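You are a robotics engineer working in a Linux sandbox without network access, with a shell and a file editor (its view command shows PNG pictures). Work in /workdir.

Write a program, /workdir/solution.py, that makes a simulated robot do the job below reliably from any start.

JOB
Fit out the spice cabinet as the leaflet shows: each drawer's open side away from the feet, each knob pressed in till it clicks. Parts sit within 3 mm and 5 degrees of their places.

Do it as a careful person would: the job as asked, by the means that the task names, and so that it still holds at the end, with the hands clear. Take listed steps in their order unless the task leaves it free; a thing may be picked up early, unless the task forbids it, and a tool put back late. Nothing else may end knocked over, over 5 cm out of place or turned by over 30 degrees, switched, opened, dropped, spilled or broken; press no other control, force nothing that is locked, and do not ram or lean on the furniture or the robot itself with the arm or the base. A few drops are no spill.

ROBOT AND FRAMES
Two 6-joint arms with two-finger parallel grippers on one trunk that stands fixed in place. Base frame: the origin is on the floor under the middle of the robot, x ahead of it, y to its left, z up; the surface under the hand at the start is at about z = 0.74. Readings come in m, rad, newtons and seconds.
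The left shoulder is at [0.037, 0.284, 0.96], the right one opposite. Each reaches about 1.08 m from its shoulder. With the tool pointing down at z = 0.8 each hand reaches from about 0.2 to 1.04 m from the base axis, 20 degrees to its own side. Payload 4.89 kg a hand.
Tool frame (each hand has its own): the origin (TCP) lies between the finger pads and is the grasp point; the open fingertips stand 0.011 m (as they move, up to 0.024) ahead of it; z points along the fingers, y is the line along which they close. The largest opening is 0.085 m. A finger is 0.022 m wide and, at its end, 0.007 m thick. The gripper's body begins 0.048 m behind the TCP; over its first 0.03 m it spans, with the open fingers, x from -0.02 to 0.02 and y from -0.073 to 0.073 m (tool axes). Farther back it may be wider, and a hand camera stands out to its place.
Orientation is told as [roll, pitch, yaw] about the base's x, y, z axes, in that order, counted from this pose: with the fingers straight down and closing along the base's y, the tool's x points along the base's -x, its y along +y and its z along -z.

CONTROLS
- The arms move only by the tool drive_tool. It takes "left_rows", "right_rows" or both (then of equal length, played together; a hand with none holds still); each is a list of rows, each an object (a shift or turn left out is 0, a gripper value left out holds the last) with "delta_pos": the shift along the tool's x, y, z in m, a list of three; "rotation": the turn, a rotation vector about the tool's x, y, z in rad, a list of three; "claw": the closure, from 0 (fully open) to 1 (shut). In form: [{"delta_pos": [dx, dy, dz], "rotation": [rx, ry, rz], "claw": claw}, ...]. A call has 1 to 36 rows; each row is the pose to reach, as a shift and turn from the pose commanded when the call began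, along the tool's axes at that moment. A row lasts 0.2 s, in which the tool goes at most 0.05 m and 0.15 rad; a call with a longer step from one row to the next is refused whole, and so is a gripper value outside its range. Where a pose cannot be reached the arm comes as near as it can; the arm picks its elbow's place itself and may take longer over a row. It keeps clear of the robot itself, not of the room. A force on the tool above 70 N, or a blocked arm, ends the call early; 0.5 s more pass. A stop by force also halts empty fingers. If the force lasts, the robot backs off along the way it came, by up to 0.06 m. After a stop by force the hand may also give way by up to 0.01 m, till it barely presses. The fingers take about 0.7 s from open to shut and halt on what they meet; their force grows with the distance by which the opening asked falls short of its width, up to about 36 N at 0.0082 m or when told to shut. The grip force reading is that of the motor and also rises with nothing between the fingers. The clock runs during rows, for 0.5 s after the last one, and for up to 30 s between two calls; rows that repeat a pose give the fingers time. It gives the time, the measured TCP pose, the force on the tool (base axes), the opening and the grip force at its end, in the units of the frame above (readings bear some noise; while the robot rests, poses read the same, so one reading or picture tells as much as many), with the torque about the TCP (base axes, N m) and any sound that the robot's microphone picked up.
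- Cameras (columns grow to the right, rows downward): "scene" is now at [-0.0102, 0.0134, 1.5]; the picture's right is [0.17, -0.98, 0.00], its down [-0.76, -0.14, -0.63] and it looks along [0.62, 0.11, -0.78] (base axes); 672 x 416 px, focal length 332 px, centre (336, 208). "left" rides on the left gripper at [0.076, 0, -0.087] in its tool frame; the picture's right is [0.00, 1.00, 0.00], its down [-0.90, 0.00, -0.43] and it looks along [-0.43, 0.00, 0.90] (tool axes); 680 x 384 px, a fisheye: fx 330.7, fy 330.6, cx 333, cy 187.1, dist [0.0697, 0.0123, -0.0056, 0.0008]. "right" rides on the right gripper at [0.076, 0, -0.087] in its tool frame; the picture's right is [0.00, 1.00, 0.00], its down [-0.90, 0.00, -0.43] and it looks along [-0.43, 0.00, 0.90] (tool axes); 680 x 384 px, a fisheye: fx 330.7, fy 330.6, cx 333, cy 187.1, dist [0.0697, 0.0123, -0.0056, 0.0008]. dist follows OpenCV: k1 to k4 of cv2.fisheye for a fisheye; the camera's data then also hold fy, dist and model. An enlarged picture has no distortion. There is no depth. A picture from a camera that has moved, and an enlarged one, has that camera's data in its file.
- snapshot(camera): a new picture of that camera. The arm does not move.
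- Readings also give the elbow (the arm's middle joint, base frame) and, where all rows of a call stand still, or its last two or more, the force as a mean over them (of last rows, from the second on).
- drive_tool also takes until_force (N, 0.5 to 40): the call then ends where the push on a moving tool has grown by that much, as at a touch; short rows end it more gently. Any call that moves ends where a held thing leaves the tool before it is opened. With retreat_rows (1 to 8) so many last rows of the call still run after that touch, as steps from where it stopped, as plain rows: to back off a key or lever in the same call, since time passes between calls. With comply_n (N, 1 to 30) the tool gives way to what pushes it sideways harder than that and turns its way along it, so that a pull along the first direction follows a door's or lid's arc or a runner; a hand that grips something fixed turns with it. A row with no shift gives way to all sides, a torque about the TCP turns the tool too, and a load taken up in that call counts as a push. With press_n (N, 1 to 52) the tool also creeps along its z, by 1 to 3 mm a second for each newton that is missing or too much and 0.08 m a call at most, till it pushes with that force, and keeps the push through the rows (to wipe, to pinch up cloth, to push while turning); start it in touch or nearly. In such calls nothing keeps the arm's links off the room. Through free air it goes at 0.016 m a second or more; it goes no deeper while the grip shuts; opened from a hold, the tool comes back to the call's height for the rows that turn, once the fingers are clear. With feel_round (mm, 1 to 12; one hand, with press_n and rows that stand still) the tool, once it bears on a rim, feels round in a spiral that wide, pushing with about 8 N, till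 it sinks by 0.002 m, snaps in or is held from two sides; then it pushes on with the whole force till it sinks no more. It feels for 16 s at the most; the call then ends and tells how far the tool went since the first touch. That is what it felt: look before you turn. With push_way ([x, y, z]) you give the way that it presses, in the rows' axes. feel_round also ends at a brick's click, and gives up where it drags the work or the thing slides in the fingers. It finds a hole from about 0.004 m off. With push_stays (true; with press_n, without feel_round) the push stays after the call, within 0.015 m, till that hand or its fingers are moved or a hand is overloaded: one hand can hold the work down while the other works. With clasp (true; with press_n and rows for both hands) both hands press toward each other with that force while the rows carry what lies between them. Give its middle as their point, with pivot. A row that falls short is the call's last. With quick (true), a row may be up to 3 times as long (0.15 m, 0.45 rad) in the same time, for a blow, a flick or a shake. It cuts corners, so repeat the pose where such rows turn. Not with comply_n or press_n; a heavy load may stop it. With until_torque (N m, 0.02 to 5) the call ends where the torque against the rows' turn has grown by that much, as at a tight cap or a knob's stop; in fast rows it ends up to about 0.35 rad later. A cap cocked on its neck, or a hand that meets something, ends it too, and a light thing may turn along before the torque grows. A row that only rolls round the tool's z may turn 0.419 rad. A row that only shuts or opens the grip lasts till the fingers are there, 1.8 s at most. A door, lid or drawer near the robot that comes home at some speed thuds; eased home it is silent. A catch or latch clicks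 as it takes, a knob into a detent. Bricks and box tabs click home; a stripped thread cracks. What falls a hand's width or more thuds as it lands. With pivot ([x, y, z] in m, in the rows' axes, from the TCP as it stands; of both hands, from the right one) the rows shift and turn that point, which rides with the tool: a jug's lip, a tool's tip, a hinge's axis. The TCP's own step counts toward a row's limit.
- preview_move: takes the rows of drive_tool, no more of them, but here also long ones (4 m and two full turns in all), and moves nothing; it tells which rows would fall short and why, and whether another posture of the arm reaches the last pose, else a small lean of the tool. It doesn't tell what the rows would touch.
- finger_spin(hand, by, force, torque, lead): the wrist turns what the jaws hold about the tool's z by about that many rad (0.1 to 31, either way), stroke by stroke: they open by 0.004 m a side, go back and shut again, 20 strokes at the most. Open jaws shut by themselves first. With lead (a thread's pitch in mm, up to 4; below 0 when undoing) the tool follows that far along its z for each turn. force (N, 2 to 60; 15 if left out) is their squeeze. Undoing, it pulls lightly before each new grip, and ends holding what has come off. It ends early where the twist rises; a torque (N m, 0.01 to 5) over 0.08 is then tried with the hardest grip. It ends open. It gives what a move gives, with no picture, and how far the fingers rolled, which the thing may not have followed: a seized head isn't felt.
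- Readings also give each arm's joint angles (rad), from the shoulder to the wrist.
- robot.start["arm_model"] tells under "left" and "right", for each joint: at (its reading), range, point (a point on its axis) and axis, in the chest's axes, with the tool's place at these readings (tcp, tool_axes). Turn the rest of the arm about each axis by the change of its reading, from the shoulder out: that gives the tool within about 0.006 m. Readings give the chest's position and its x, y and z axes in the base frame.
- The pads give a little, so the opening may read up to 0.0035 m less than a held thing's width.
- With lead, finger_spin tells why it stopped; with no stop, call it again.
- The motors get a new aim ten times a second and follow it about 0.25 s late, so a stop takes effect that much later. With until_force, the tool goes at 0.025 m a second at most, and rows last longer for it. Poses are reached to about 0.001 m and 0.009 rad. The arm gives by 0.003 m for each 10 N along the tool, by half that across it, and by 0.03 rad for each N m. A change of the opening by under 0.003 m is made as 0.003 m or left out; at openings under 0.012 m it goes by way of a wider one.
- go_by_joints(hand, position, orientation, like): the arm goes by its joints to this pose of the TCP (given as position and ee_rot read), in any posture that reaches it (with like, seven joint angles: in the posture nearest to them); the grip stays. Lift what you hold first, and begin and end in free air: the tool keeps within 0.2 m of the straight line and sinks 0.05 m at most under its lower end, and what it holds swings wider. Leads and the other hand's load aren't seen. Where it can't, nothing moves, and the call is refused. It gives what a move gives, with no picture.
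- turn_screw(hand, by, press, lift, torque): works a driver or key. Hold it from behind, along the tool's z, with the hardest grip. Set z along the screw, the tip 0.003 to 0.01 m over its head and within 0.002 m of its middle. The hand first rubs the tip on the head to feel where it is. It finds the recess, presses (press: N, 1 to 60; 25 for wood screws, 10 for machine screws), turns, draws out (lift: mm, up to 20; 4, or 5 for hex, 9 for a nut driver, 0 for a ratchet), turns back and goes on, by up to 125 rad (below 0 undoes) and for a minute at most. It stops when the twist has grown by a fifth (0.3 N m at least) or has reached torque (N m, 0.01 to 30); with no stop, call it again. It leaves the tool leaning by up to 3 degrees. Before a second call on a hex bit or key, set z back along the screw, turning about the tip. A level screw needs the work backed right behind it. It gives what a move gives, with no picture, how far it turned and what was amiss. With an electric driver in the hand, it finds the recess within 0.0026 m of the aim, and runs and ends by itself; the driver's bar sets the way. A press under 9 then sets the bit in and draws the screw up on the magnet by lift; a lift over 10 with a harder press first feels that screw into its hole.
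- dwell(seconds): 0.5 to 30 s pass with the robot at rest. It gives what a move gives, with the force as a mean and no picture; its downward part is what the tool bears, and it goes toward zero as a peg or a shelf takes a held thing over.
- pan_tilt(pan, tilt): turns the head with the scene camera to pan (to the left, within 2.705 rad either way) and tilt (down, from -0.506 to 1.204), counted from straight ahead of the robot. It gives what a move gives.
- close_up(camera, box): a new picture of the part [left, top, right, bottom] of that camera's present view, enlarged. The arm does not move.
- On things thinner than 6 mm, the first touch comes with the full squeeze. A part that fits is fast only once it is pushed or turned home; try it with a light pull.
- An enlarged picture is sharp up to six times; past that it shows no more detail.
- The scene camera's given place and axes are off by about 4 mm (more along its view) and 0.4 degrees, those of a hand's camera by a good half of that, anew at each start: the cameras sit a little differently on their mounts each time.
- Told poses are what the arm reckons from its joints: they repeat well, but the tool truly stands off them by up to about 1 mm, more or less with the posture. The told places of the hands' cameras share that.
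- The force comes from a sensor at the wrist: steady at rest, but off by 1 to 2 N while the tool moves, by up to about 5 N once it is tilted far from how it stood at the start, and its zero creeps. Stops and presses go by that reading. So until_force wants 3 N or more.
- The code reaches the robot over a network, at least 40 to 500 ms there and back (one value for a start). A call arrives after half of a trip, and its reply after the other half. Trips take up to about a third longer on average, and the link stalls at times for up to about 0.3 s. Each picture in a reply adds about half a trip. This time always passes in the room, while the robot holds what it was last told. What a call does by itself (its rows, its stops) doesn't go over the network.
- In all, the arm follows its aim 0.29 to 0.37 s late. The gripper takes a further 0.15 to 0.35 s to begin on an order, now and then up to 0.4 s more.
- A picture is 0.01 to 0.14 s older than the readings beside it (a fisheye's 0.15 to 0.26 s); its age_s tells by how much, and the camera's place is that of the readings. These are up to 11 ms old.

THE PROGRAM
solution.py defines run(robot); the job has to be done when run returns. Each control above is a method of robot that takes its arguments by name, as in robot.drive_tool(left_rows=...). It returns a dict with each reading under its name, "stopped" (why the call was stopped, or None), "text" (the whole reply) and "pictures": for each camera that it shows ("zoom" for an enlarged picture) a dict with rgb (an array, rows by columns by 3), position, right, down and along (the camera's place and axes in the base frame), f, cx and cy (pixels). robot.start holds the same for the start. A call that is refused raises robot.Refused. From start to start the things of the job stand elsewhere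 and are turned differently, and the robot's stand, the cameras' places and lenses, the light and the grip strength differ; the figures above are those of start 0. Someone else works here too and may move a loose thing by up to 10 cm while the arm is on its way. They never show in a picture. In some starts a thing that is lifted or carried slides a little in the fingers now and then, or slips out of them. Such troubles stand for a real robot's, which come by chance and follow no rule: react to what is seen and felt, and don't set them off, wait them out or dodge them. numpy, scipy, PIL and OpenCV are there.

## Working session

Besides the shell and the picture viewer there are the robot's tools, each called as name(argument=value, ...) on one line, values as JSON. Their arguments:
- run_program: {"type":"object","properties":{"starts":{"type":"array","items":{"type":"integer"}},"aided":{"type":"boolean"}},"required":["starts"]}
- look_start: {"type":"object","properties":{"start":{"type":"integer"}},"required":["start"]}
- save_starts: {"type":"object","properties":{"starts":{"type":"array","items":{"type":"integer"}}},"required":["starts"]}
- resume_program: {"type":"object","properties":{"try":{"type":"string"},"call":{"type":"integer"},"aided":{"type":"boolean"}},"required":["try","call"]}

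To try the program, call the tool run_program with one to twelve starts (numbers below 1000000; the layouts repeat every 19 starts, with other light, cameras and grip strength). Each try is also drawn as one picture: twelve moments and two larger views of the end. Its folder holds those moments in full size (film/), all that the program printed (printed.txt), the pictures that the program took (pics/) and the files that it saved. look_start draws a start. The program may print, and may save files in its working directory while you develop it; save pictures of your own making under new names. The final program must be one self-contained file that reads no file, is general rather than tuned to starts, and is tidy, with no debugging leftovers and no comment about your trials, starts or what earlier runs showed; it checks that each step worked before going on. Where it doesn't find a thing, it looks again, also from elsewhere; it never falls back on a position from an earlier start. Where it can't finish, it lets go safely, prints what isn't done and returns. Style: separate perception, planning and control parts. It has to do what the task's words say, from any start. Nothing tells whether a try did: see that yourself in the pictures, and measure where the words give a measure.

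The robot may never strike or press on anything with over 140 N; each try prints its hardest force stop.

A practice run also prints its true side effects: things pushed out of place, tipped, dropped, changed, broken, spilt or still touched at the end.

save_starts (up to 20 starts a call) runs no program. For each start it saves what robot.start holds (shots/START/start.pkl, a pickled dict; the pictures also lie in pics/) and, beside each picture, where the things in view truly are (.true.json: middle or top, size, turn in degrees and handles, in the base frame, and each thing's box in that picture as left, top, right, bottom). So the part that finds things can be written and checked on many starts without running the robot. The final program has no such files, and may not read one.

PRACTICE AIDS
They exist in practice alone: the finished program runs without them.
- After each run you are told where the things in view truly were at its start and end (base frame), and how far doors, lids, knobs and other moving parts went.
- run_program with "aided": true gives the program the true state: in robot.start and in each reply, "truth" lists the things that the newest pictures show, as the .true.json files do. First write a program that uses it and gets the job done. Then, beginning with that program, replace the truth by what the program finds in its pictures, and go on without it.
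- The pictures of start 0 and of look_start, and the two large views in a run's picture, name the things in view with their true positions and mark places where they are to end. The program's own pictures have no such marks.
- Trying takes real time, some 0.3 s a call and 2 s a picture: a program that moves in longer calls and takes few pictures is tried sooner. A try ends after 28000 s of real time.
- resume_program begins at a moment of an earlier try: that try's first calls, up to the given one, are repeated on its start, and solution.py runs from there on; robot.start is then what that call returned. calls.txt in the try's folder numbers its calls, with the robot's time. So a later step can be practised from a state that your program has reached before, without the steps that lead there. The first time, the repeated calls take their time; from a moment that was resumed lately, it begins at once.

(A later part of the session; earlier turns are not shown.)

```bash
cd /workdir && ls && wc -l src/*.py && cat build.sh && cat src/a_geometry.py src/b_models.py
```

```text
body.py
build.sh
col.py
core.py
dbg.py
dev.py
fit0.py
fit1.py
fit2.py
lib0.py
meas1.py
meas2.py
meas3.py
mont.py
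off.py
pics
runs
shots
solution.py
src
start0
t_cal.py
t_car.py
t_col.py
t_det.py
t_fix.py
t_ik.py
t_leaf.py
t_meas.py
tmp
x1.py
x2.py
x3.py
x4.py
  123 src/a_geometry.py
  313 src/b_models.py
  387 src/c_perception.py
  258 src/d_scene.py
   62 src/e_kinematics.py
   83 src/f_planning.py
  113 src/g_control.py
 1339 total
#!/bin/bash
cd /workdir; cat src/[a-z]_*.py > core.py; cp core.py solution.py
if [ -n "$1" ]; then cat dbg.py $1 >> solution.py; fi
"""Fit out the spice cabinet: shelves, partitions, drawers and knobs, in the leaflet's order.

The file has five parts: geometry and part models, perception, planning, control, and the job.
Poses are 4 x 4 matrices; lengths are in metres unless they are multiplied by MM.
"""
import itertools

import cv2
import numpy as np
from scipy.spatial.transform import Rotation

# ======================================================================================
# Geometry
# ======================================================================================

MM = 0.001
DEG = np.pi / 180
UP = np.array([0.0, 0.0, 1.0])
HANDS = ("left", "right")


def pose(position=(0, 0, 0), axes=None):
    matrix = np.eye(4)
    matrix[:3, 3] = position
    if axes is not None:
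        matrix[:3, :3] = axes
    return matrix


def shift(x=0.0, y=0.0, z=0.0):
    return pose((x, y, z))


def turn(x=0.0, y=0.0, z=0.0):
    """A pose that only turns, by a rotation vector."""
    return pose(axes=Rotation.from_rotvec([x, y, z]).as_matrix())


def inverse(frame):
    return np.linalg.inv(frame)


def apply(frame, points):
    """Points of a frame in its parent's coordinates; frames may be stacked."""
    points = np.asarray(points, float)
    if frame.ndim == 2:
        return points @ frame[:3, :3].T + frame[:3, 3]
    return points @ np.swapaxes(frame[:, :3, :3], 1, 2) + frame[:, None, :3, 3]


def unit(vectors):
    vectors = np.asarray(vectors, float)
    return vectors / np.maximum(np.linalg.norm(vectors, axis=-1, keepdims=True), 1e-12)


def rotation_vector(axes):
    return Rotation.from_matrix(axes[:3, :3]).as_rotvec()


def nudged(frame, step, about=None):
    """The frame shifted by step[:3] and turned by step[3:] about a point (its origin)."""
    about = frame[:3, 3] if about is None else about
    return pose(about + step[:3]) @ turn(*step[3:]) @ pose(-about) @ frame


def difference(first, second):
    """Distance and angle between two poses."""
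    return (np.linalg.norm(first[:3, 3] - second[:3, 3]),
            np.linalg.norm(rotation_vector(first @ inverse(second))))


def heading(frame):
    return np.arctan2(frame[1, 0], frame[0, 0])


def tilt(frame):
    """Angle between a frame's z and the vertical."""
    return np.arccos(np.clip(frame[2, 2], -1, 1))


def swing(start, end):
    """Rotation vector of the shortest turn from one unit vector to another."""
    axis = np.cross(start, end)
    if np.linalg.norm(axis) < 1e-9:
        axis = np.cross(start, np.eye(3)[np.argmin(np.abs(start))])
    return unit(axis) * np.arccos(np.clip(start @ end, -1, 1))


def frame_along(position, z_axis):
    """Some frame at a position with the given z axis."""
    return pose(position) @ turn(*swing(UP, unit(z_axis)))


def box(x, y, z):
    """Low and high corner of a box from its three spans in millimetres."""
    return np.sort(np.array([x, y, z], float), axis=1).T * MM


def box_corners(corners):
    return np.array(list(itertools.product(*corners.T)))


def box_distance(points, boxes):
    """Signed distance of points from the nearest of some boxes, all in one frame."""
    nearest = np.inf
    for low, high in boxes:
        beyond = np.maximum(low - points, points - high)
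        outside = np.sqrt(np.square(np.maximum(beyond, 0)).sum(-1))
        nearest = np.minimum(nearest, outside + np.minimum(beyond.max(-1), 0))
    return nearest


def sight_blocked(eye, points, boxes):
    """Whether a box lies between the eye and each point, all in one frame."""
    ray = points - eye
    ray = np.where(np.abs(ray) < 1e-12, 1e-12, ray)
    blocked = np.zeros(ray.shape[:-1], bool)
    for low, high in boxes:
        first, second = (low - eye) / ray, (high - eye) / ray
        enters = np.minimum(first, second).max(-1)
        leaves = np.maximum(first, second).min(-1)
        blocked |= (enters < leaves) & (enters < 1) & (leaves > 0)
    return blocked


# ======================================================================================
# Models of the parts and of the hand (sizes in millimetres)
# ======================================================================================

TABLE_HEIGHT = 0.74
MAT_THICKNESS = 9 * MM
CARCASS_DEPTH = 76 * MM
OTHER, RED, WOOD, BLUE, WHITE, GREY, DARK = range(7)


def box_edges(corners, bevel, faces="xXyYzZ"):
    """Edges of a box that border one of the named faces (capitals are the high sides)."""
    edges = []
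    for (first, high1), (second, high2) in itertools.combinations(
            itertools.product(range(3), (0, 1)), 2):
        named = ("xX", "yY", "zZ")[first][high1] in faces or ("xX", "yY", "zZ")[second][high2] in faces
        if first == second or not named:
            continue
        ends = corners.copy()
        ends[:, first], ends[:, second] = corners[high1, first], corners[high2, second]
        edges.append((ends[0], ends[1], np.eye(3)[first] * (2 * high1 - 1),
                      np.eye(3)[second] * (2 * high2 - 1), bevel * MM))
    return edges


def top_outline(corners_xy, height, bevel):
    """Edges of a level face along a path that has the face on its left."""
    points = np.array([(x, y, height) for x, y in corners_xy], float) * MM
    return [(start, end, UP, unit(np.cross(end - start, UP)), bevel * MM)
            for start, end in zip(points, points[1:])]


def notched(start, end, notches, width, depth):
    """Path from start toward end with notches to its left, at offsets from its middle."""
    start, end = np.array(start, float), np.array(end, float)
    along = unit(end - start)
    left = np.array([-along[1], along[0]])
    path = [start]
    for offset in sorted(notches):
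        middle = (start + end) / 2 + offset * along
        path += [middle + side * along * width / 2 + deep * left * depth
                 for side, deep in ((-1, 0), (-1, 1), (1, 1), (1, 0))]
    return path


def ring(radius, height, count, outward=1):
    """Short edges round a circle in a level face."""
    angles = np.linspace(0, 2 * np.pi, count + 1)[::outward]
    return top_outline(np.c_[np.cos(angles), np.sin(angles)] * radius, height, 0.0)


class Shape:
    """A rigid thing made of coloured boxes, with the edges that show in a picture."""

    def __init__(self, name, blocks, edges, spacing, spins=(0,), walls=None):
        self.name = name
        self.boxes = np.array([corners for corners, _ in blocks])
        self.walls = self.boxes if walls is None else np.array(walls)
        self.colour = blocks[0][1]
        self.spins = [turn(z=spin * DEG) for spin in spins]
        self.corners = np.concatenate([box_corners(corners) for corners in self.boxes])
        self.middle = (self.corners.min(0) + self.corners.max(0)) / 2
        self.radius = np.linalg.norm(self.corners - self.middle, axis=1).max()
        self._sample_surface(blocks, spacing * MM)
        self._sample_edges(edges, spacing * MM / 3)

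    def _sample_surface(self, blocks, spacing):
        rows = []
        for (corners, colour), axis, high in itertools.product(blocks, range(3), (0, 1)):
            size = corners[1] - corners[0]
            counts = np.maximum(np.round(size / spacing), 1).astype(int)
            counts[axis] = 1
            cells = (np.indices(counts).reshape(3, -1).T + 0.5) / counts
            cells[:, axis] = high
            normal = np.eye(3)[axis] * (2 * high - 1)
            area = np.prod(np.delete(size / counts, axis))
            rows += [(*point, *normal, area, colour) for point in corners[0] + cells * size
                     if box_distance(point + 0.1 * MM * normal, self.boxes) > 0]
        rows = np.array(rows)
        self.points, self.normals = rows[:, :3], rows[:, 3:6]
        self.areas, self.colours = rows[:, 6], rows[:, 7].astype(int)

    def _sample_edges(self, edges, spacing):
        rows = []
        for start, end, first, second, bevel in edges:
            length = np.linalg.norm(end - start)
            count = max(1, int(round(length / spacing)))
            margin = min(1.5 * MM, 0.3 * length) / length
            for share in margin + (1 - 2 * margin) * (np.arange(count) + 0.5) / count:
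                axis_point = start + share * (end - start) - bevel * (first + second)
                rows.append((*axis_point, *unit(end - start), *first, *second, bevel))
        self.edges = np.array(rows)

    def hides(self, eye, points):
        return sight_blocked(eye, points, self.walls)

    def outline(self, eye):
        """Edge points seen from the eye, their directions and how unsharp each one is."""
        centres, directions, first, second, bevel = np.split(self.edges, [3, 6, 9, 12], axis=1)
        sight = unit(eye - centres)
        faces_seen = ((first * sight).sum(1) > 0).astype(int) + ((second * sight).sum(1) > 0)
        between = unit(first + second)
        grazing = unit(np.cross(directions, sight))
        grazing *= np.sign((grazing * between).sum(1))[:, None]
        crease = (faces_seen == 2)[:, None]
        points = centres + bevel * np.where(crease, between, grazing)
        lifted = centres + bevel * (first + second) + 0.2 * MM * between
        seen = (faces_seen > 0) & ~self.hides(eye, lifted)
        return points[seen], directions[seen], (bevel * np.where(crease, 0.5, 0.1))[seen, 0]


class Knob(Shape):
    """A turned knob; its origin is under the collar and z runs from the peg to the head."""

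    PROFILE = np.array([(0, -8), (2, -8), (2.9, -7), (2.9, 0), (7.5, 0), (7.5, 2), (4.9, 5.2),
                        (5.5, 8.2), (10.5, 11.4), (10.5, 19.1), (9.1, 20.2), (5.2, 21.6),
                        (0, 22.1)]) * MM
    GRIP_HEIGHT = 15.3 * MM

    def __init__(self):
        super().__init__("knob", [(box((-10, 10), (-10, 10), (0, 22)), WHITE),
                                  (box((-3, 3), (-3, 3), (-8, 0)), WOOD)], [], 4)
        steps = np.diff(self.PROFILE, axis=0)
        self.slopes = unit(steps[:, ::-1] * [1, -1])
        self.corners = np.concatenate([self._circle(*vertex, 12) for vertex in self.PROFILE[[1, 4, 8, 9, 11]]])
        rows = []
        for start, step, slope in zip(self.PROFILE, steps, self.slopes):
            bands = int(np.ceil(np.linalg.norm(step) / (3 * MM)))
            for radius, height in start + step * (np.arange(bands)[:, None] + 0.5) / bands:
                count = max(4, int(radius / (0.8 * MM)))
                area = 2 * np.pi * radius * np.linalg.norm(step) / (bands * count)
                rows += [(*point, *normal, area, WHITE if height >= 0 else WOOD) for point, normal
                         in zip(self._circle(radius, height, count), self._circle(*slope, count))]
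        rows = np.array(rows)
        self.points, self.normals = rows[:, :3], rows[:, 3:6]
        self.areas, self.colours = rows[:, 6], rows[:, 7].astype(int)

    @staticmethod
    def _circle(radius, height, count, start=0.0):
        angles = start + np.arange(count) * 2 * np.pi / count
        return np.c_[radius * np.cos(angles), radius * np.sin(angles), np.full(count, height)]

    def hides(self, eye, points):
        heights = self.PROFILE[1:, 1] + np.arange(len(self.PROFILE) - 1) * 1e-9
        marched = points[..., None, :] + (unit(eye - points)[..., None, :]
                                          * np.arange(1, 26, 2)[:, None] * MM)
        allowed = np.interp(marched[..., 2], heights, self.PROFILE[1:, 0], left=0, right=0)
        return (np.hypot(marched[..., 0], marched[..., 1]) < allowed - 0.05 * MM).any(-1)

    def outline(self, eye):
        bearing, distance = np.arctan2(eye[1], eye[0]), np.hypot(eye[0], eye[1])
        points, directions = [], []
        for start, end, (outward, upward) in zip(self.PROFILE, self.PROFILE[1:], self.slopes):
            count = int(np.linalg.norm(end - start) / (0.7 * MM))
            cosine = (start[0] - upward * (eye[2] - start[1]) / max(outward, 1e-6)) / distance
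            if abs(cosine) < 1 and count:
                for angle in bearing + np.array([-1, 1]) * np.arccos(cosine):
                    low, high = self._circle(*start, 1, angle), self._circle(*end, 1, angle)
                    points.append(low + (high - low) * (np.arange(count)[:, None] + 1) / (count + 1))
                    directions.append(np.repeat(unit(high - low), count, axis=0))
        for vertex, before, after in zip(self.PROFILE[1:-1], self.slopes, self.slopes[1:]):
            if before[0] * after[1] - before[1] * after[0] > 0:
                count = int(vertex[0] / (0.2 * MM))
                circle = self._circle(*vertex, count)
                facing = [(self._circle(*slope, count) * (eye - circle)).sum(1) > 0
                          for slope in (before, after)]
                rim = circle[facing[0] != facing[1]]
                points.append(rim)
                directions.append(unit(np.cross(UP, rim)))
        points, directions = np.concatenate(points), np.concatenate(directions)
        seen = ~self.hides(eye, points)
        return points[seen], directions[seen], np.zeros(seen.sum())


def make_carcass():
    """Origin in the middle of the rim; x runs from the feet to the cornice."""
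    blocks = [box((-91, 91), (-106, 106), (-76, -70)), box((-91, -79), (-106, 106), (-70, 0)),
              box((79, 91), (-106, 106), (-70, 0)), box((-79, 79), (93, 106), (-70, 0)),
              box((-79, 79), (-106, -93), (-70, 0)), box((91, 105), (-117, 117), (-76, 10)),
              box((-103, -91), (74, 98), (-72, -2)), box((-103, -91), (-98, -74), (-72, -2))]
    inside = (notched((79, 93), (79, -93), (-32, 32), 6.8, 3)
              + notched((79, -93), (-79, -93), (-28, 28), 10.8, 4) + [(-79, -93)]
              + notched((-79, 93), (79, 93), (-28, 28), 10.8, 4) + [(79, 93)])
    outside = [(90, 106), (-91, 106), (-91, -106), (90, -106)]
    edges = top_outline(inside, 0, 0.5) + top_outline(outside, 0, 0.5)
    walls = [corners - [[0, 0, 0], [0, 0, 0.3 * MM]] for corners in blocks]
    return Shape("carcass", [(corners, RED) for corners in blocks], edges, 14,
                 spins=(0, 90, 180, 270), walls=walls)


def make_shelf(name, toward_cornice, toward_feet):
    """Origin in the middle; x runs through the thickness, toward the cornice."""
    solid = box((-5, 5), (-96.6, 96.6), (-35, 35))
    path = (notched((5, -96.6), (5, 96.6), toward_cornice, 6.8, 3) + [(5, 96.6)]
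            + notched((-5, 96.6), (-5, -96.6), toward_feet, 6.8, 3) + [(-5, -96.6), (5, -96.6)])
    edges = top_outline(path, 35, 0.5)
    edges += [edge for edge in box_edges(solid, 0.5, "zyY") if min(edge[0][2], edge[1][2]) < 0]
    for face, grooves in ((1, toward_cornice), (-1, toward_feet)):
        for middle, side in itertools.product(grooves, (-1, 1)):
            ends = np.array([(5 * face, middle + 3.4 * side, z) for z in (-35, 35)]) * MM
            edges.append((*ends, np.array([face, 0, 0]), np.array([0, -side, 0]), 0.3 * MM))
    return Shape(name, [(solid, RED)], edges, 9, spins=(0, 180),
                 walls=[solid - [[0, 0, 0], [0, 0, 0.3 * MM]]])


def make_partition():
    solid = box((-25.6, 25.6), (-3, 3), (-35, 35))
    return Shape("partition", [(solid, RED)], box_edges(solid, 1.3), 6)


def make_drawer(name, width):
    """Origin at the knob's hole in the front; x points to the open side."""
    half = width / 2
    front = box((-25.4, 25.4), (-half - 1.8, half + 1.8), (-9, 0))
    body = box((-22.4, 22.4), (-half, half), (-77, -9))
    sides = [box((-22.4, 22.4), (side * (half - 4), side * half), (-77, -9)) for side in (-1, 1)]
    back = box((-22.4, 22.4), (-half, half), (-77, -72))
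    bottom = box((-22.4, -18.4), (-half, half), (-77, -9))
    edges = box_edges(front, 1.1) + ring(3.4, -0.3, 14, outward=-1)
    for start, end, first, second, _ in box_edges(body, 0):
        if min(start[2], end[2]) < -10 * MM:
            edges.append((start, end, first, second, (0.4 if start[2] != end[2] else 3.0) * MM))
    across, ahead = np.eye(3)[1], np.eye(3)[0]
    for side in (-1, 1):
        ends = np.array([(22.4, side * (half - 4), z) for z in (-72, -9)]) * MM
        edges.append((*ends, ahead, -side * across, 0.4 * MM))
    edges.append((*np.array([(22.4, side * (half - 4), -72) for side in (-1, 1)]) * MM,
                  ahead, UP, 0.4 * MM))
    return Shape(name, [(front, BLUE), (body, WOOD)], edges, 8 + width / 40,
                 spins=(0, 180, 90, 270) if width < 70 else (0, 180),
                 walls=[front - [[0, 0, 0], [0, 0, 0.5 * MM]], back, bottom] + sides)


def make_slab(name, colour, size, spacing):
    """A plain board with its origin in the middle of its top face."""
    solid = box((-size[0] / 2, size[0] / 2), (-size[1] / 2, size[1] / 2), (-size[2], 0))
    return Shape(name, [(solid, colour)], box_edges(solid, 0.2, "Z"), spacing)


CARCASS = make_carcass()
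LOWER_SHELF = make_shelf("one-groove shelf", (0,), ())
UPPER_SHELF = make_shelf("three-groove shelf", (-32, 32), (0,))
PARTITION = make_partition()
SMALL_DRAWER = make_drawer("small drawer", 56.8)
MEDIUM_DRAWER = make_drawer("medium drawer", 88.8)
LONG_DRAWER = make_drawer("long drawer", 184.8)
KNOB = Knob()
MAT = make_slab("mat", GREY, (330, 840, 9), 40)
RACK = make_slab("rack", WOOD, (22, 265, 10), 10)
LEAFLET = make_slab("leaflet", WHITE, (297, 420, 3), 25)
LEAFLET_ON_STAND = shift(z=5.5 * MM) @ turn(y=-61 * DEG) @ shift(148.5 * MM)
SHELVES = (LOWER_SHELF, UPPER_SHELF)
DRAWERS = (SMALL_DRAWER, MEDIUM_DRAWER, LONG_DRAWER)
KIT = {LOWER_SHELF: 1, UPPER_SHELF: 1, PARTITION: 3, LONG_DRAWER: 1, MEDIUM_DRAWER: 2, SMALL_DRAWER: 3, KNOB: 6}

# The ways in which a part can rest on a level top, the most usual one first.
RESTS = {shape: [np.eye(4), turn(x=np.pi), turn(y=np.pi / 2), turn(y=-np.pi / 2), turn(x=np.pi / 2), turn(x=-np.pi / 2)]
         for shape in KIT}
RESTS[KNOB] = [turn(y=93 * DEG), np.eye(4), turn(y=np.pi)]

# The blocks on the mat that keep a board standing, in that board's frame.
HOLDERS = {shape: np.array([box((-13, 13), (side * 65, side * 76), (-35, -24)) for side in (-1, 1)])
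           for shape in SHELVES}
HOLDERS[PARTITION] = np.array([box((side * 10, side * 22), (-11, 11), (-35, -24)) for side in (-1, 1)])

# The leaflet's layout, in the carcass's frame.
SHELF_PLACES = [(LOWER_SHELF, shift(-28 * MM, 0, -35 * MM)), (UPPER_SHELF, shift(28 * MM, 0, -35 * MM))]
PARTITION_PLACES = [(PARTITION, shift(x * MM, y * MM, -35 * MM)) for x, y in ((0, 0), (56, -32), (56, 32))]
DRAWER_PLACES = [(shape, shift(x * MM, y * MM, 9 * MM)) for shape, x, y in (
    (LONG_DRAWER, -56, 0), (SMALL_DRAWER, 56, -64), (SMALL_DRAWER, 56, 64), (SMALL_DRAWER, 56, 0),
    (MEDIUM_DRAWER, 0, -48), (MEDIUM_DRAWER, 0, 48))]

FULL_OPENING = 0.085
POINTING_DOWN = turn(y=np.pi)
CAMERA_ON_TOOL = pose((0.076, 0, -0.087), np.array([(0, 1, 0), (-0.9028, 0, -0.43), (-0.43, 0, 0.9028)]).T)


def fingertip(gap):
    """How far the fingertips stand ahead of the TCP; the fingers swing forward as they shut."""
    return min(0.024, np.sqrt(0.0571 ** 2 - (0.0376 - (FULL_OPENING - gap) / 2) ** 2) - 0.032)


def finger_boxes(gap):
    """Boxes round the pads, fingers and knuckles, in the tool's frame."""
    inner, tip = gap / 2 / MM, fingertip(gap) / MM
    return np.array([box((-wide, wide), (side * (inner + near), side * (inner + far)), (tip - back, tip - front))
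                     for side in (-1, 1) for wide, near, far, front, back in (
                         (11.5, 0, 7, 0, 38), (11.5, 0, 14, 5, 45), (20, -2, 33, 40, 62), (20, -20, 50, 58, 110))])


def hand_spheres(gap):
    """Spheres that cover the hand, in the tool's frame: x, y, z, radius, and 1 on the pads."""
    inner, tip = gap / 2 / MM, fingertip(gap) / MM
    spheres = []
    for side in (-1, 1):
        spheres += [(x, side * (inner + y), tip, 0, 1) for x in (-10.5, -5, 0, 5, 10.5) for y in (0, 6.5)]
        spheres += [(x, side * (inner + 3.3), tip - z, 3.3, 1) for x in (-8.3, 0, 8.3) for z in (3.3, 10, 18, 26, 34)]
        spheres += [(x, side * (inner + 9.5), tip - z, 4.2, 1) for x in (-7.5, 0, 7.5) for z in (10, 18, 27, 36)]
        knuckle = np.array([inner + 25, tip - 50])
        elbow = np.array([55 + 0.25 * inner, -67 - 0.62 * inner])
        joint, root = np.array([inner + 8, tip - 46]), np.array([13, -77])
        for share in (0, 0.33, 0.67, 1):
            y, z = knuckle + share * (elbow - knuckle)
            spheres += [(x, side * y, z, 8.5, 0) for x in (-7, 7)]
        for share in (0, 0.3, 0.6):
            y, z = joint + share * (root - joint)
            spheres += [(x, side * y, z, 7, 0) for x in (-13.5, 0, 13.5)]
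        spheres += [(0, side * 12, -69, 21, 0), (0, side * 26, -84, 20, 0)]
        spheres += [(x, side * 9, z, 13, 0) for x, z in ((-49, -89), (-49, -107), (76, -95), (84, -91), (86, -102))]
    spheres += [(0, 0, z, 41, 0) for z in (-118, -145, -172, -200)] + [(50, 0, -115, 12, 0), (65, 0, -108, 12, 0)]
    return np.array(spheres) * [MM, MM, MM, MM, 1]
```

```bash
cd /workdir && cat src/c_perception.py
```

```text
# ======================================================================================
# Perception
# ======================================================================================

RANDOM = np.random.default_rng(0)


class Thing:
    """A shape at a pose; boxes, if given, stand in for the shape as an obstacle."""

    def __init__(self, shape, frame, boxes=None):
        self.shape, self.frame = shape, frame
        self.boxes = shape.boxes if boxes is None else boxes

    @property
    def middle(self):
        return apply(self.frame, self.shape.middle)

    def distance(self, points):
        return box_distance(apply(inverse(self.frame), points), self.boxes)

    def blocks(self, eye, points):
        back = inverse(self.frame)
        return sight_blocked(apply(back, eye), apply(back, points), self.boxes)


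def chroma(rgb):
    """Logarithms of red over green and of green over blue."""
    return -np.diff(np.log(rgb.astype(np.float32) + 4), axis=-1)


class Mount:
    """What has been learnt of one camera: how it sits in its mount, and how the grey mat looks in it."""

    def __init__(self):
        self.error = np.zeros(6)
        self.grey = np.array([-0.02, 0.1])
        self.level = 80.0


class View:
    """An undistorted picture, with the tool's pose and opening if a hand carries the camera."""

    def __init__(self, picture, mount, tool=None, gap=None):
        self.rgb, self.mount, self.tool, self.gap = picture["rgb"], mount, tool, gap
        axes = np.stack([picture[name] for name in ("right", "down", "along")], axis=1)
        self.told = pose(picture["position"], Rotation.from_matrix(axes).as_matrix())
        self.focal = picture["f"]
        self.centre = np.array([picture["cx"], picture["cy"]]) - 0.5
        self.size = np.array(self.rgb.shape[1::-1])
        self.mount_axes = np.kron(np.eye(2), (self.told if tool is None else tool)[:3, :3])
        self.correction = np.eye(4)
        smooth = cv2.GaussianBlur(self.rgb.astype(np.float32), (0, 0), 0.9)
        red, green, blue = cv2.split(np.log(smooth + 14))
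        self.contrast = cv2.merge([green, 2 * (red - green), 1.4 * (green - blue)])
        self._labels = None

    @property
    def camera(self):
        return self.correction @ nudged(self.told, self.mount_axes @ self.mount.error)

    @property
    def eye(self):
        return self.camera[:3, 3]

    def project(self, points):
        camera = self.camera
        local = (points - camera[:3, 3]) @ camera[:3, :3]
        depth = np.maximum(local[..., 2], 1e-6)
        return self.centre + self.focal * local[..., :2] / depth[..., None], depth

    def rays(self, pixels):
        flat = (np.asarray(pixels, float) - self.centre) / self.focal
        return unit(np.concatenate([flat, np.ones(flat.shape[:-1] + (1,))], -1)) @ self.camera[:3, :3].T

    def on_level(self, pixels, height):
        """Where the rays of some pixels meet a level plane."""
        rays, eye = self.rays(pixels), self.eye
        return eye + rays * (height - eye[2]) / np.minimum(rays[..., 2:], -1e-3)

    def inside(self, pixels, margin=0):
        return ((pixels >= margin) & (pixels <= self.size - 1 - margin)).all(-1)

    def hidden(self, points, things=()):
        """Whether the hand's own fingers or one of the things is in front of each point."""
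        eye = self.eye
        blocked = np.zeros(points.shape[:-1], bool)
        if self.tool is not None:
            back = inverse(self.correction @ self.tool)
            fingers = finger_boxes(self.gap) + np.array([[-1], [1]]) * [0.7 * MM, 0.3 * MM, 0.7 * MM]
            blocked |= sight_blocked(apply(back, eye), apply(back, points), fingers)
        short = points + unit(eye - points) * 1.5 * MM
        for thing in things:
            blocked |= thing.blocks(eye, short)
        return blocked

    @property
    def labels(self):
        """The colour class of each pixel."""
        if self._labels is None:
            smooth = cv2.GaussianBlur(self.rgb.astype(np.float32), (0, 0), 1.3)
            redness, yellowness = np.moveaxis(chroma(smooth) - self.mount.grey, -1, 0)
            labels = np.full(redness.shape, OTHER, np.uint8)
            labels[(np.abs(redness - 0.03) < 0.15) & (np.abs(yellowness) < 0.19)] = GREY
            labels[(redness > 0.12) & (yellowness > 0.19)] = WOOD
            labels[(redness > 0.21 + 0.38 * yellowness) & (yellowness > 0.03)] = RED
            labels[(redness < -0.2) & (yellowness < -0.06)] = BLUE
            labels[(smooth.max(-1) < 26) & (labels != BLUE)] = DARK
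            labels[(redness > 0.025) & self._stands_out(smooth[..., 0], labels == GREY)] = WHITE
            self._labels = labels
        return self._labels

    def _stands_out(self, brightness, neutral):
        """Neutral pixels that are well brighter than the neutral ones within some centimetres."""
        distance = (self.eye[2] - TABLE_HEIGHT) / max(0.5, -self.camera[2, 2])
        window = (int(0.07 * self.focal / distance) | 1,) * 2
        weights = np.where(neutral, 1, 0.15).astype(np.float32)
        values = np.where(neutral, np.maximum(brightness, 0.6 * self.mount.level), 0.8 * self.mount.level)
        return neutral & (brightness * cv2.blur(weights, window) > 1.25 * cv2.blur(values * weights, window))


# ---- Fitting a shape's edges ----------------------------------------------------------

class EdgeProbe:
    """The contrast across each edge point that a view should show of a shape at a pose."""

    def __init__(self, view, shape, frame, reach, things=()):
        eye = view.eye
        points, directions, self.blur = shape.outline(apply(inverse(frame), eye))
        points, directions = apply(frame, points), directions @ frame[:3, :3].T
        pixels, depth = view.project(points)
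        slant = np.linalg.norm(np.cross(directions, unit(points - eye)), axis=1)
        keep = view.inside(pixels, 5) & (slant > 0.25) & ~view.hidden(points, things)
        self.points, directions, pixels, self.blur = points[keep], directions[keep], pixels[keep], self.blur[keep]
        self.across = unit(np.cross(directions, self.points - eye))
        self.pixel = np.median(depth[keep]) / view.focal if keep.any() else MM
        reach = max(reach, 2.5 * self.pixel)
        count = int(min(np.ceil(reach / (0.5 * self.pixel)), 60))
        self.offsets = np.linspace(-reach, reach, 2 * count + 1)
        self.strength = np.zeros((len(self.points), len(self.offsets)))
        if keep.any():
            self._measure(view, pixels, directions, 0.5 * max(2 * self.pixel, reach / count))

    def _measure(self, view, pixels, directions, half_step):
        along = unit(view.project(self.points + 0.1 * MM * directions)[0] - pixels)
        sideways = (view.project(self.points + 0.1 * MM * self.across)[0] - pixels) / (0.1 * MM)

        def sample(offsets):
            line = pixels[:, None] + sideways[:, None] * offsets[None, :, None]
            return sum(cv2.remap(view.contrast, (line + along[:, None] * run).astype(np.float32), None,
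                                 cv2.INTER_LINEAR, borderMode=cv2.BORDER_REPLICATE)
                       for run in (-3, -1.5, 0, 1.5, 3)) / 5

        self.strength = np.linalg.norm(sample(self.offsets + half_step) - sample(self.offsets - half_step), axis=2)

    def jacobian(self, about):
        """How far each point moves across its edge for a shift and a turn about a point."""
        return np.c_[self.across, np.cross(self.points - about, self.across)]

    def peaks(self):
        """Offset to the picture's edge at each point, and whether there is one."""
        strength, rows = self.strength, np.arange(len(self.points))
        is_peak = (strength[:, 1:-1] >= strength[:, :-2]) & (strength[:, 1:-1] > strength[:, 2:])
        nearness = np.exp(-0.7 * (self.offsets[1:-1] / self.offsets[-1]) ** 2)
        merit = strength[:, 1:-1] * nearness * is_peak
        best = merit.argmax(1) + 1
        before, peak, after = (strength[rows, best + step] for step in (-1, 0, 1))
        fraction = np.clip(0.5 * (before - after) / np.minimum(before - 2 * peak + after, -1e-9), -1, 1)
        return (self.offsets[best] + fraction * (self.offsets[1] - self.offsets[0]),
                merit[rows, best - 1] > 0.045)

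    def agreement(self):
        """Whether the picture has an edge right at each point."""
        offsets, found = self.peaks()
        return found & (np.abs(offsets) < 0.25 * MM + 0.8 * self.pixel + self.blur)


def robust_step(jacobian, offsets, scatter, spread, away, cutoff):
    """Least-squares step that ignores stray edges and stays near a prior that lies `away` back."""
    step = np.zeros(jacobian.shape[1])
    prior = np.diag(1 / np.square(spread))
    for _ in range(6):
        weights = 1 / (1 + ((offsets - jacobian @ step) / cutoff) ** 2) / (3 * scatter) ** 2
        weighted = jacobian.T * weights
        step = np.linalg.solve(weighted @ jacobian + prior, weighted @ offsets - prior @ away)
    return step


def snap(shape, frame, views, spread, things=()):
    """Search all round a pose for the one whose edges lie on the strongest contrast."""
    reach = min(2.5 * (max(spread[:3]) + 0.5 * shape.radius * max(spread[3:])), 30 * MM)
    about = apply(frame, shape.middle)
    probes = [EdgeProbe(view, shape, frame, reach, things) for view in views]
    steps = np.zeros((1, 6))
    for scale in (1, 0.45, 0.2, 0.1):
        trials = steps[RANDOM.integers(len(steps), size=1500)] + RANDOM.normal(size=(1500, 6)) * spread * scale
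        steps = np.r_[steps, trials]
        scores = np.zeros(len(steps))
        for probe in probes:
            if len(probe.points):
                pitch = probe.offsets[1] - probe.offsets[0]
                width = 2 * int(0.12 * reach * scale / pitch) + 1
                merit = cv2.dilate(np.tanh(probe.strength / 0.2).astype(np.float32), np.ones((1, width)))
                merit = cv2.blur(merit, (width, 1))
                index = np.round((steps @ probe.jacobian(about).T - probe.offsets[0]) / pitch).astype(int)
                scores += merit[np.arange(len(merit)), index.clip(0, merit.shape[1] - 1)].sum(1)
        steps = steps[np.argsort(-scores)[:25]]
    return nudged(frame, steps[0], about)


def spreads(position, angle):
    """Expected errors of a pose along and about the base's axes, from millimetres and degrees."""
    return np.maximum(np.r_[np.broadcast_to(position, 3) * MM, np.broadcast_to(angle, 3) * DEG], 1e-7)


def fit(shape, frame, views, spread, things=(), search=True):
    """Pose near the given one at which the shape's edges meet those in the views."""
    start, about = frame, apply(frame, shape.middle)
    if search:
        frame = snap(shape, frame, views, spread, things)
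    for reach in np.array([2.0, 1.4, 1.0, 0.7, 0.7]) * MM:
        centre = apply(frame, shape.middle)
        rows = []
        for view in views:
            probe = EdgeProbe(view, shape, frame, reach, things)
            offsets, found = probe.peaks()
            scatter = 0.04 * MM + 0.25 * probe.pixel + 0.5 * probe.blur
            rows.append(np.c_[probe.jacobian(centre), offsets, scatter][found])
        rows = np.concatenate(rows)
        away = np.r_[centre - about, rotation_vector(frame @ inverse(start))]
        step = robust_step(rows[:, :6], rows[:, 6], rows[:, 7], spread, away, reach / 4 + rows[:, 7])
        frame = nudged(frame, step, centre)
    return frame


def support(shape, frame, views, things=()):
    """Share of the shape's visible edges that the views show at this pose."""
    agreed = np.concatenate([EdgeProbe(view, shape, frame, 1.2 * MM, things).agreement() for view in views])
    return agreed.sum() / max(len(agreed), 30)


def calibrate(views, carcass, carcass_spread, mount_spread):
    """Fit a camera's mount and the carcass's pose to views from several sides; return that pose."""
    mount, start = views[0].mount, carcass
    rough = [fit(CARCASS, carcass, [view], spreads(5, (0.3, 0.3, 0.7))) for view in views]
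    spread = np.r_[carcass_spread, mount_spread]
    for round_, reach in enumerate(np.array([1.0, 2.0, 1.4, 1.0, 0.8, 0.8]) * MM):
        rows = []
        for view, own in zip(views, rough):
            seen_at = own if round_ == 0 else carcass
            probe = EdgeProbe(view, CARCASS, seen_at, reach)
            offsets, found = probe.peaks()
            offsets += ((probe.points - apply(carcass @ inverse(seen_at), probe.points)) * probe.across).sum(1)
            by_camera = -probe.jacobian(view.eye) @ view.mount_axes
            scatter = 0.1 * MM + 0.25 * probe.pixel + 0.5 * probe.blur
            rows.append(np.c_[probe.jacobian(carcass[:3, 3]), by_camera, offsets, scatter][found])
        rows = np.concatenate(rows)
        away = np.r_[carcass[:3, 3] - start[:3, 3], rotation_vector(carcass @ inverse(start)), mount.error]
        cutoff = 2 * MM if round_ == 0 else reach / 3 + rows[:, 13]
        step = robust_step(rows[:, :12], rows[:, 12], rows[:, 13], spread, away, cutoff)
        carcass = nudged(carcass, step[:6])
        mount.error = mount.error + step[6:]
    return carcass


def learn_grey(view, carcass):
    """Take the camera's colour cast from the mat round the carcass."""
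    angles = np.linspace(0, 2 * np.pi, 200)
    around = np.concatenate([np.c_[np.cos(angles), np.sin(angles), 0 * angles] * radius for radius in (0.15, 0.18)])
    pixels = view.project(apply(carcass, around - CARCASS_DEPTH * UP))[0]
    column, row = pixels[view.inside(pixels)].astype(int).T
    colours = cv2.blur(view.rgb, (5, 5))[row, column]
    tints = chroma(colours)
    neutral = (np.abs(tints - view.mount.grey).max(1) < 0.2) & (colours.min(1) > 35)
    if neutral.sum() > 15:
        view.mount.grey = np.median(tints[neutral], axis=0)
        view.mount.level = float(np.median(colours[neutral, 0]))


# ---- Finding a shape by its colours ---------------------------------------------------

def colour_merits(view, shape, near, things):
    """Half-size maps of how well each pixel speaks for each colour class of a shape near a point."""
    labels = view.labels[::2, ::2]
    coarse = np.stack(np.meshgrid(*(np.arange(2, size, 6) for size in view.size)), -1)
    rays, eye = view.rays(coarse), view.eye

    def enlarged(mask):
        return cv2.resize(mask.astype(np.uint8), labels.shape[::-1], interpolation=cv2.INTER_NEAREST) > 0

    in_front = view.hidden(eye + rays * max(0.02, np.linalg.norm(near - eye) - min(shape.radius, 0.03)), things)
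    merits = np.zeros((DARK,) + labels.shape, np.float32)
    for colour in set(shape.colours):
        alike = [thing for thing in things if thing.shape.colour == colour or thing.shape is LEAFLET]
        explained = enlarged(view.hidden(eye + 2 * rays, alike))
        reward = 0.3 if colour == WOOD != shape.colour else np.where(explained, 0.3, 1.0)
        merit = np.where(labels == colour, reward, -1.0)
        merit[(labels == DARK) | enlarged(in_front)] = 0
        if colour == WHITE:
            merit[(labels == GREY) & (merit < 0)] = -0.5
        merits[colour] = cv2.GaussianBlur(merit.astype(np.float32), (0, 0), 1.0)
    return merits


def colour_scores(shape, frames, views, merits):
    """How well the shape's surface, at each of many poses, covers pixels of its colours."""
    scores = np.zeros(len(frames))
    points = apply(frames, shape.points)
    for view, merit in zip(views, merits):
        eyes = np.einsum("nji,nj->ni", frames[:, :3, :3], view.eye - frames[:, :3, 3])[:, None]
        facing = np.maximum((unit(eyes - shape.points) * shape.normals).sum(-1), 0)
        if len(set(shape.colours)) > 1:
            facing *= ~sight_blocked(eyes, shape.points + 0.5 * MM * shape.normals,
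                                     shape.boxes[:1] if shape is KNOB else shape.boxes
                                     ) | (shape is KNOB) & (shape.colours == WHITE)
        pixels, depth = view.project(points)
        column, row = np.moveaxis(np.clip(pixels, 0, view.size - 2).astype(int) // 2, -1, 0)
        nearness = (np.linalg.norm(view.eye - points.mean((0, 1))) / depth.clip(0.05)) ** 2
        scores += (merit[shape.colours, row, column] * view.inside(pixels) * facing * nearness) @ shape.areas
    return scores / len(views)


def rested(shape, frames, low, high):
    """The poses moved up or down, as little as may be, till the shape's foot is between two heights."""
    foot = apply(frames, shape.corners)[..., 2].min(1)
    frames = frames.copy()
    frames[:, 2, 3] += np.clip(foot, low, high) - foot
    return frames


def guesses(shape, view, pixel, heights, count, attitude=None):
    """Random poses at which the main block covers a pixel, turned any way or about the vertical only."""
    frames = np.tile(np.eye(4), (count, 1, 1))
    if attitude is None:
        frames[:, :3, :3] = Rotation.from_quat(RANDOM.normal(size=(count, 4))).as_matrix()
    else:
        spins = Rotation.from_rotvec(np.outer(RANDOM.uniform(-np.pi, np.pi, count), UP))
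        frames[:, :3, :3] = spins.as_matrix() @ attitude[:3, :3]
    foot = RANDOM.uniform(*heights, count)
    frames = rested(shape, frames, foot, foot)
    low, high = shape.boxes[0]
    anchors = apply(frames, ((low + high) / 2 + RANDOM.uniform(-0.25, 0.25, (count, 3)) * (high - low))[:, None])[:, 0]
    frames[:, :3, 3] += view.on_level(pixel, anchors[:, 2:]) - anchors
    return frames


def same_pose(shape, first, second, tolerance):
    """Whether two poses put the shape's main block in the same room, however it is turned over."""
    corners = box_corners(shape.boxes[0]) if shape is not KNOB else np.outer([-8 * MM, 22 * MM], UP)
    corners = np.r_[corners, [shape.middle]]
    gaps = np.linalg.norm(apply(first, corners)[:, None] - apply(second, corners), axis=-1)
    return gaps.min(1).max() < tolerance


def colour_search(shape, frames, views, things, heights, spread, keep=3):
    """Improve the best of many poses by ever smaller random steps; return the best distinct ones."""
    near = apply(frames, shape.boxes[:1].mean(1)).mean((0, 1))
    merits = [colour_merits(view, shape, near, things) for view in views]

    def scored(trials):
        trials = rested(shape, trials, *heights)
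        scores = np.concatenate([colour_scores(shape, part, views, merits)
                                 for part in np.array_split(trials, 1 + len(trials) // 500)])
        return trials, scores

    frames, scores = scored(frames)
    for lines, tries, scale in ((100, 8, 1), (50, 10, 0.7), (25, 14, 0.5), (25, 10, 0.35), (12, 20, 0.2), (12, 20, 0.12)):
        order = np.argsort(-scores)[:lines]
        frames, scores = frames[order], scores[order]
        steps = RANDOM.normal(size=(len(frames) * tries, 6)) * spread * scale
        trials = np.repeat(frames, tries, axis=0)
        anchors = apply(trials, shape.boxes[:1].mean(1))[:, 0]
        turns = Rotation.from_rotvec(steps[:, 3:]).as_matrix()
        trials[:, :3, 3] = anchors + steps[:, :3] + np.einsum("nij,nj->ni", turns, trials[:, :3, 3] - anchors)
        trials[:, :3, :3] = turns @ trials[:, :3, :3]
        trials, trial_scores = scored(trials)
        best = trial_scores.reshape(-1, tries).argmax(1) + np.arange(len(frames)) * tries
        better = trial_scores[best] > scores
        frames[better], scores[better] = trials[best[better]], trial_scores[best[better]]
    distinct = []
    for index in np.argsort(-scores):
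        if len(distinct) < keep and not any(
                same_pose(shape, frames[index], frames[other], 0.12 * shape.radius + 2 * MM) for other in distinct):
            distinct.append(index)
    return [(frames[index], scores[index]) for index in distinct]
```

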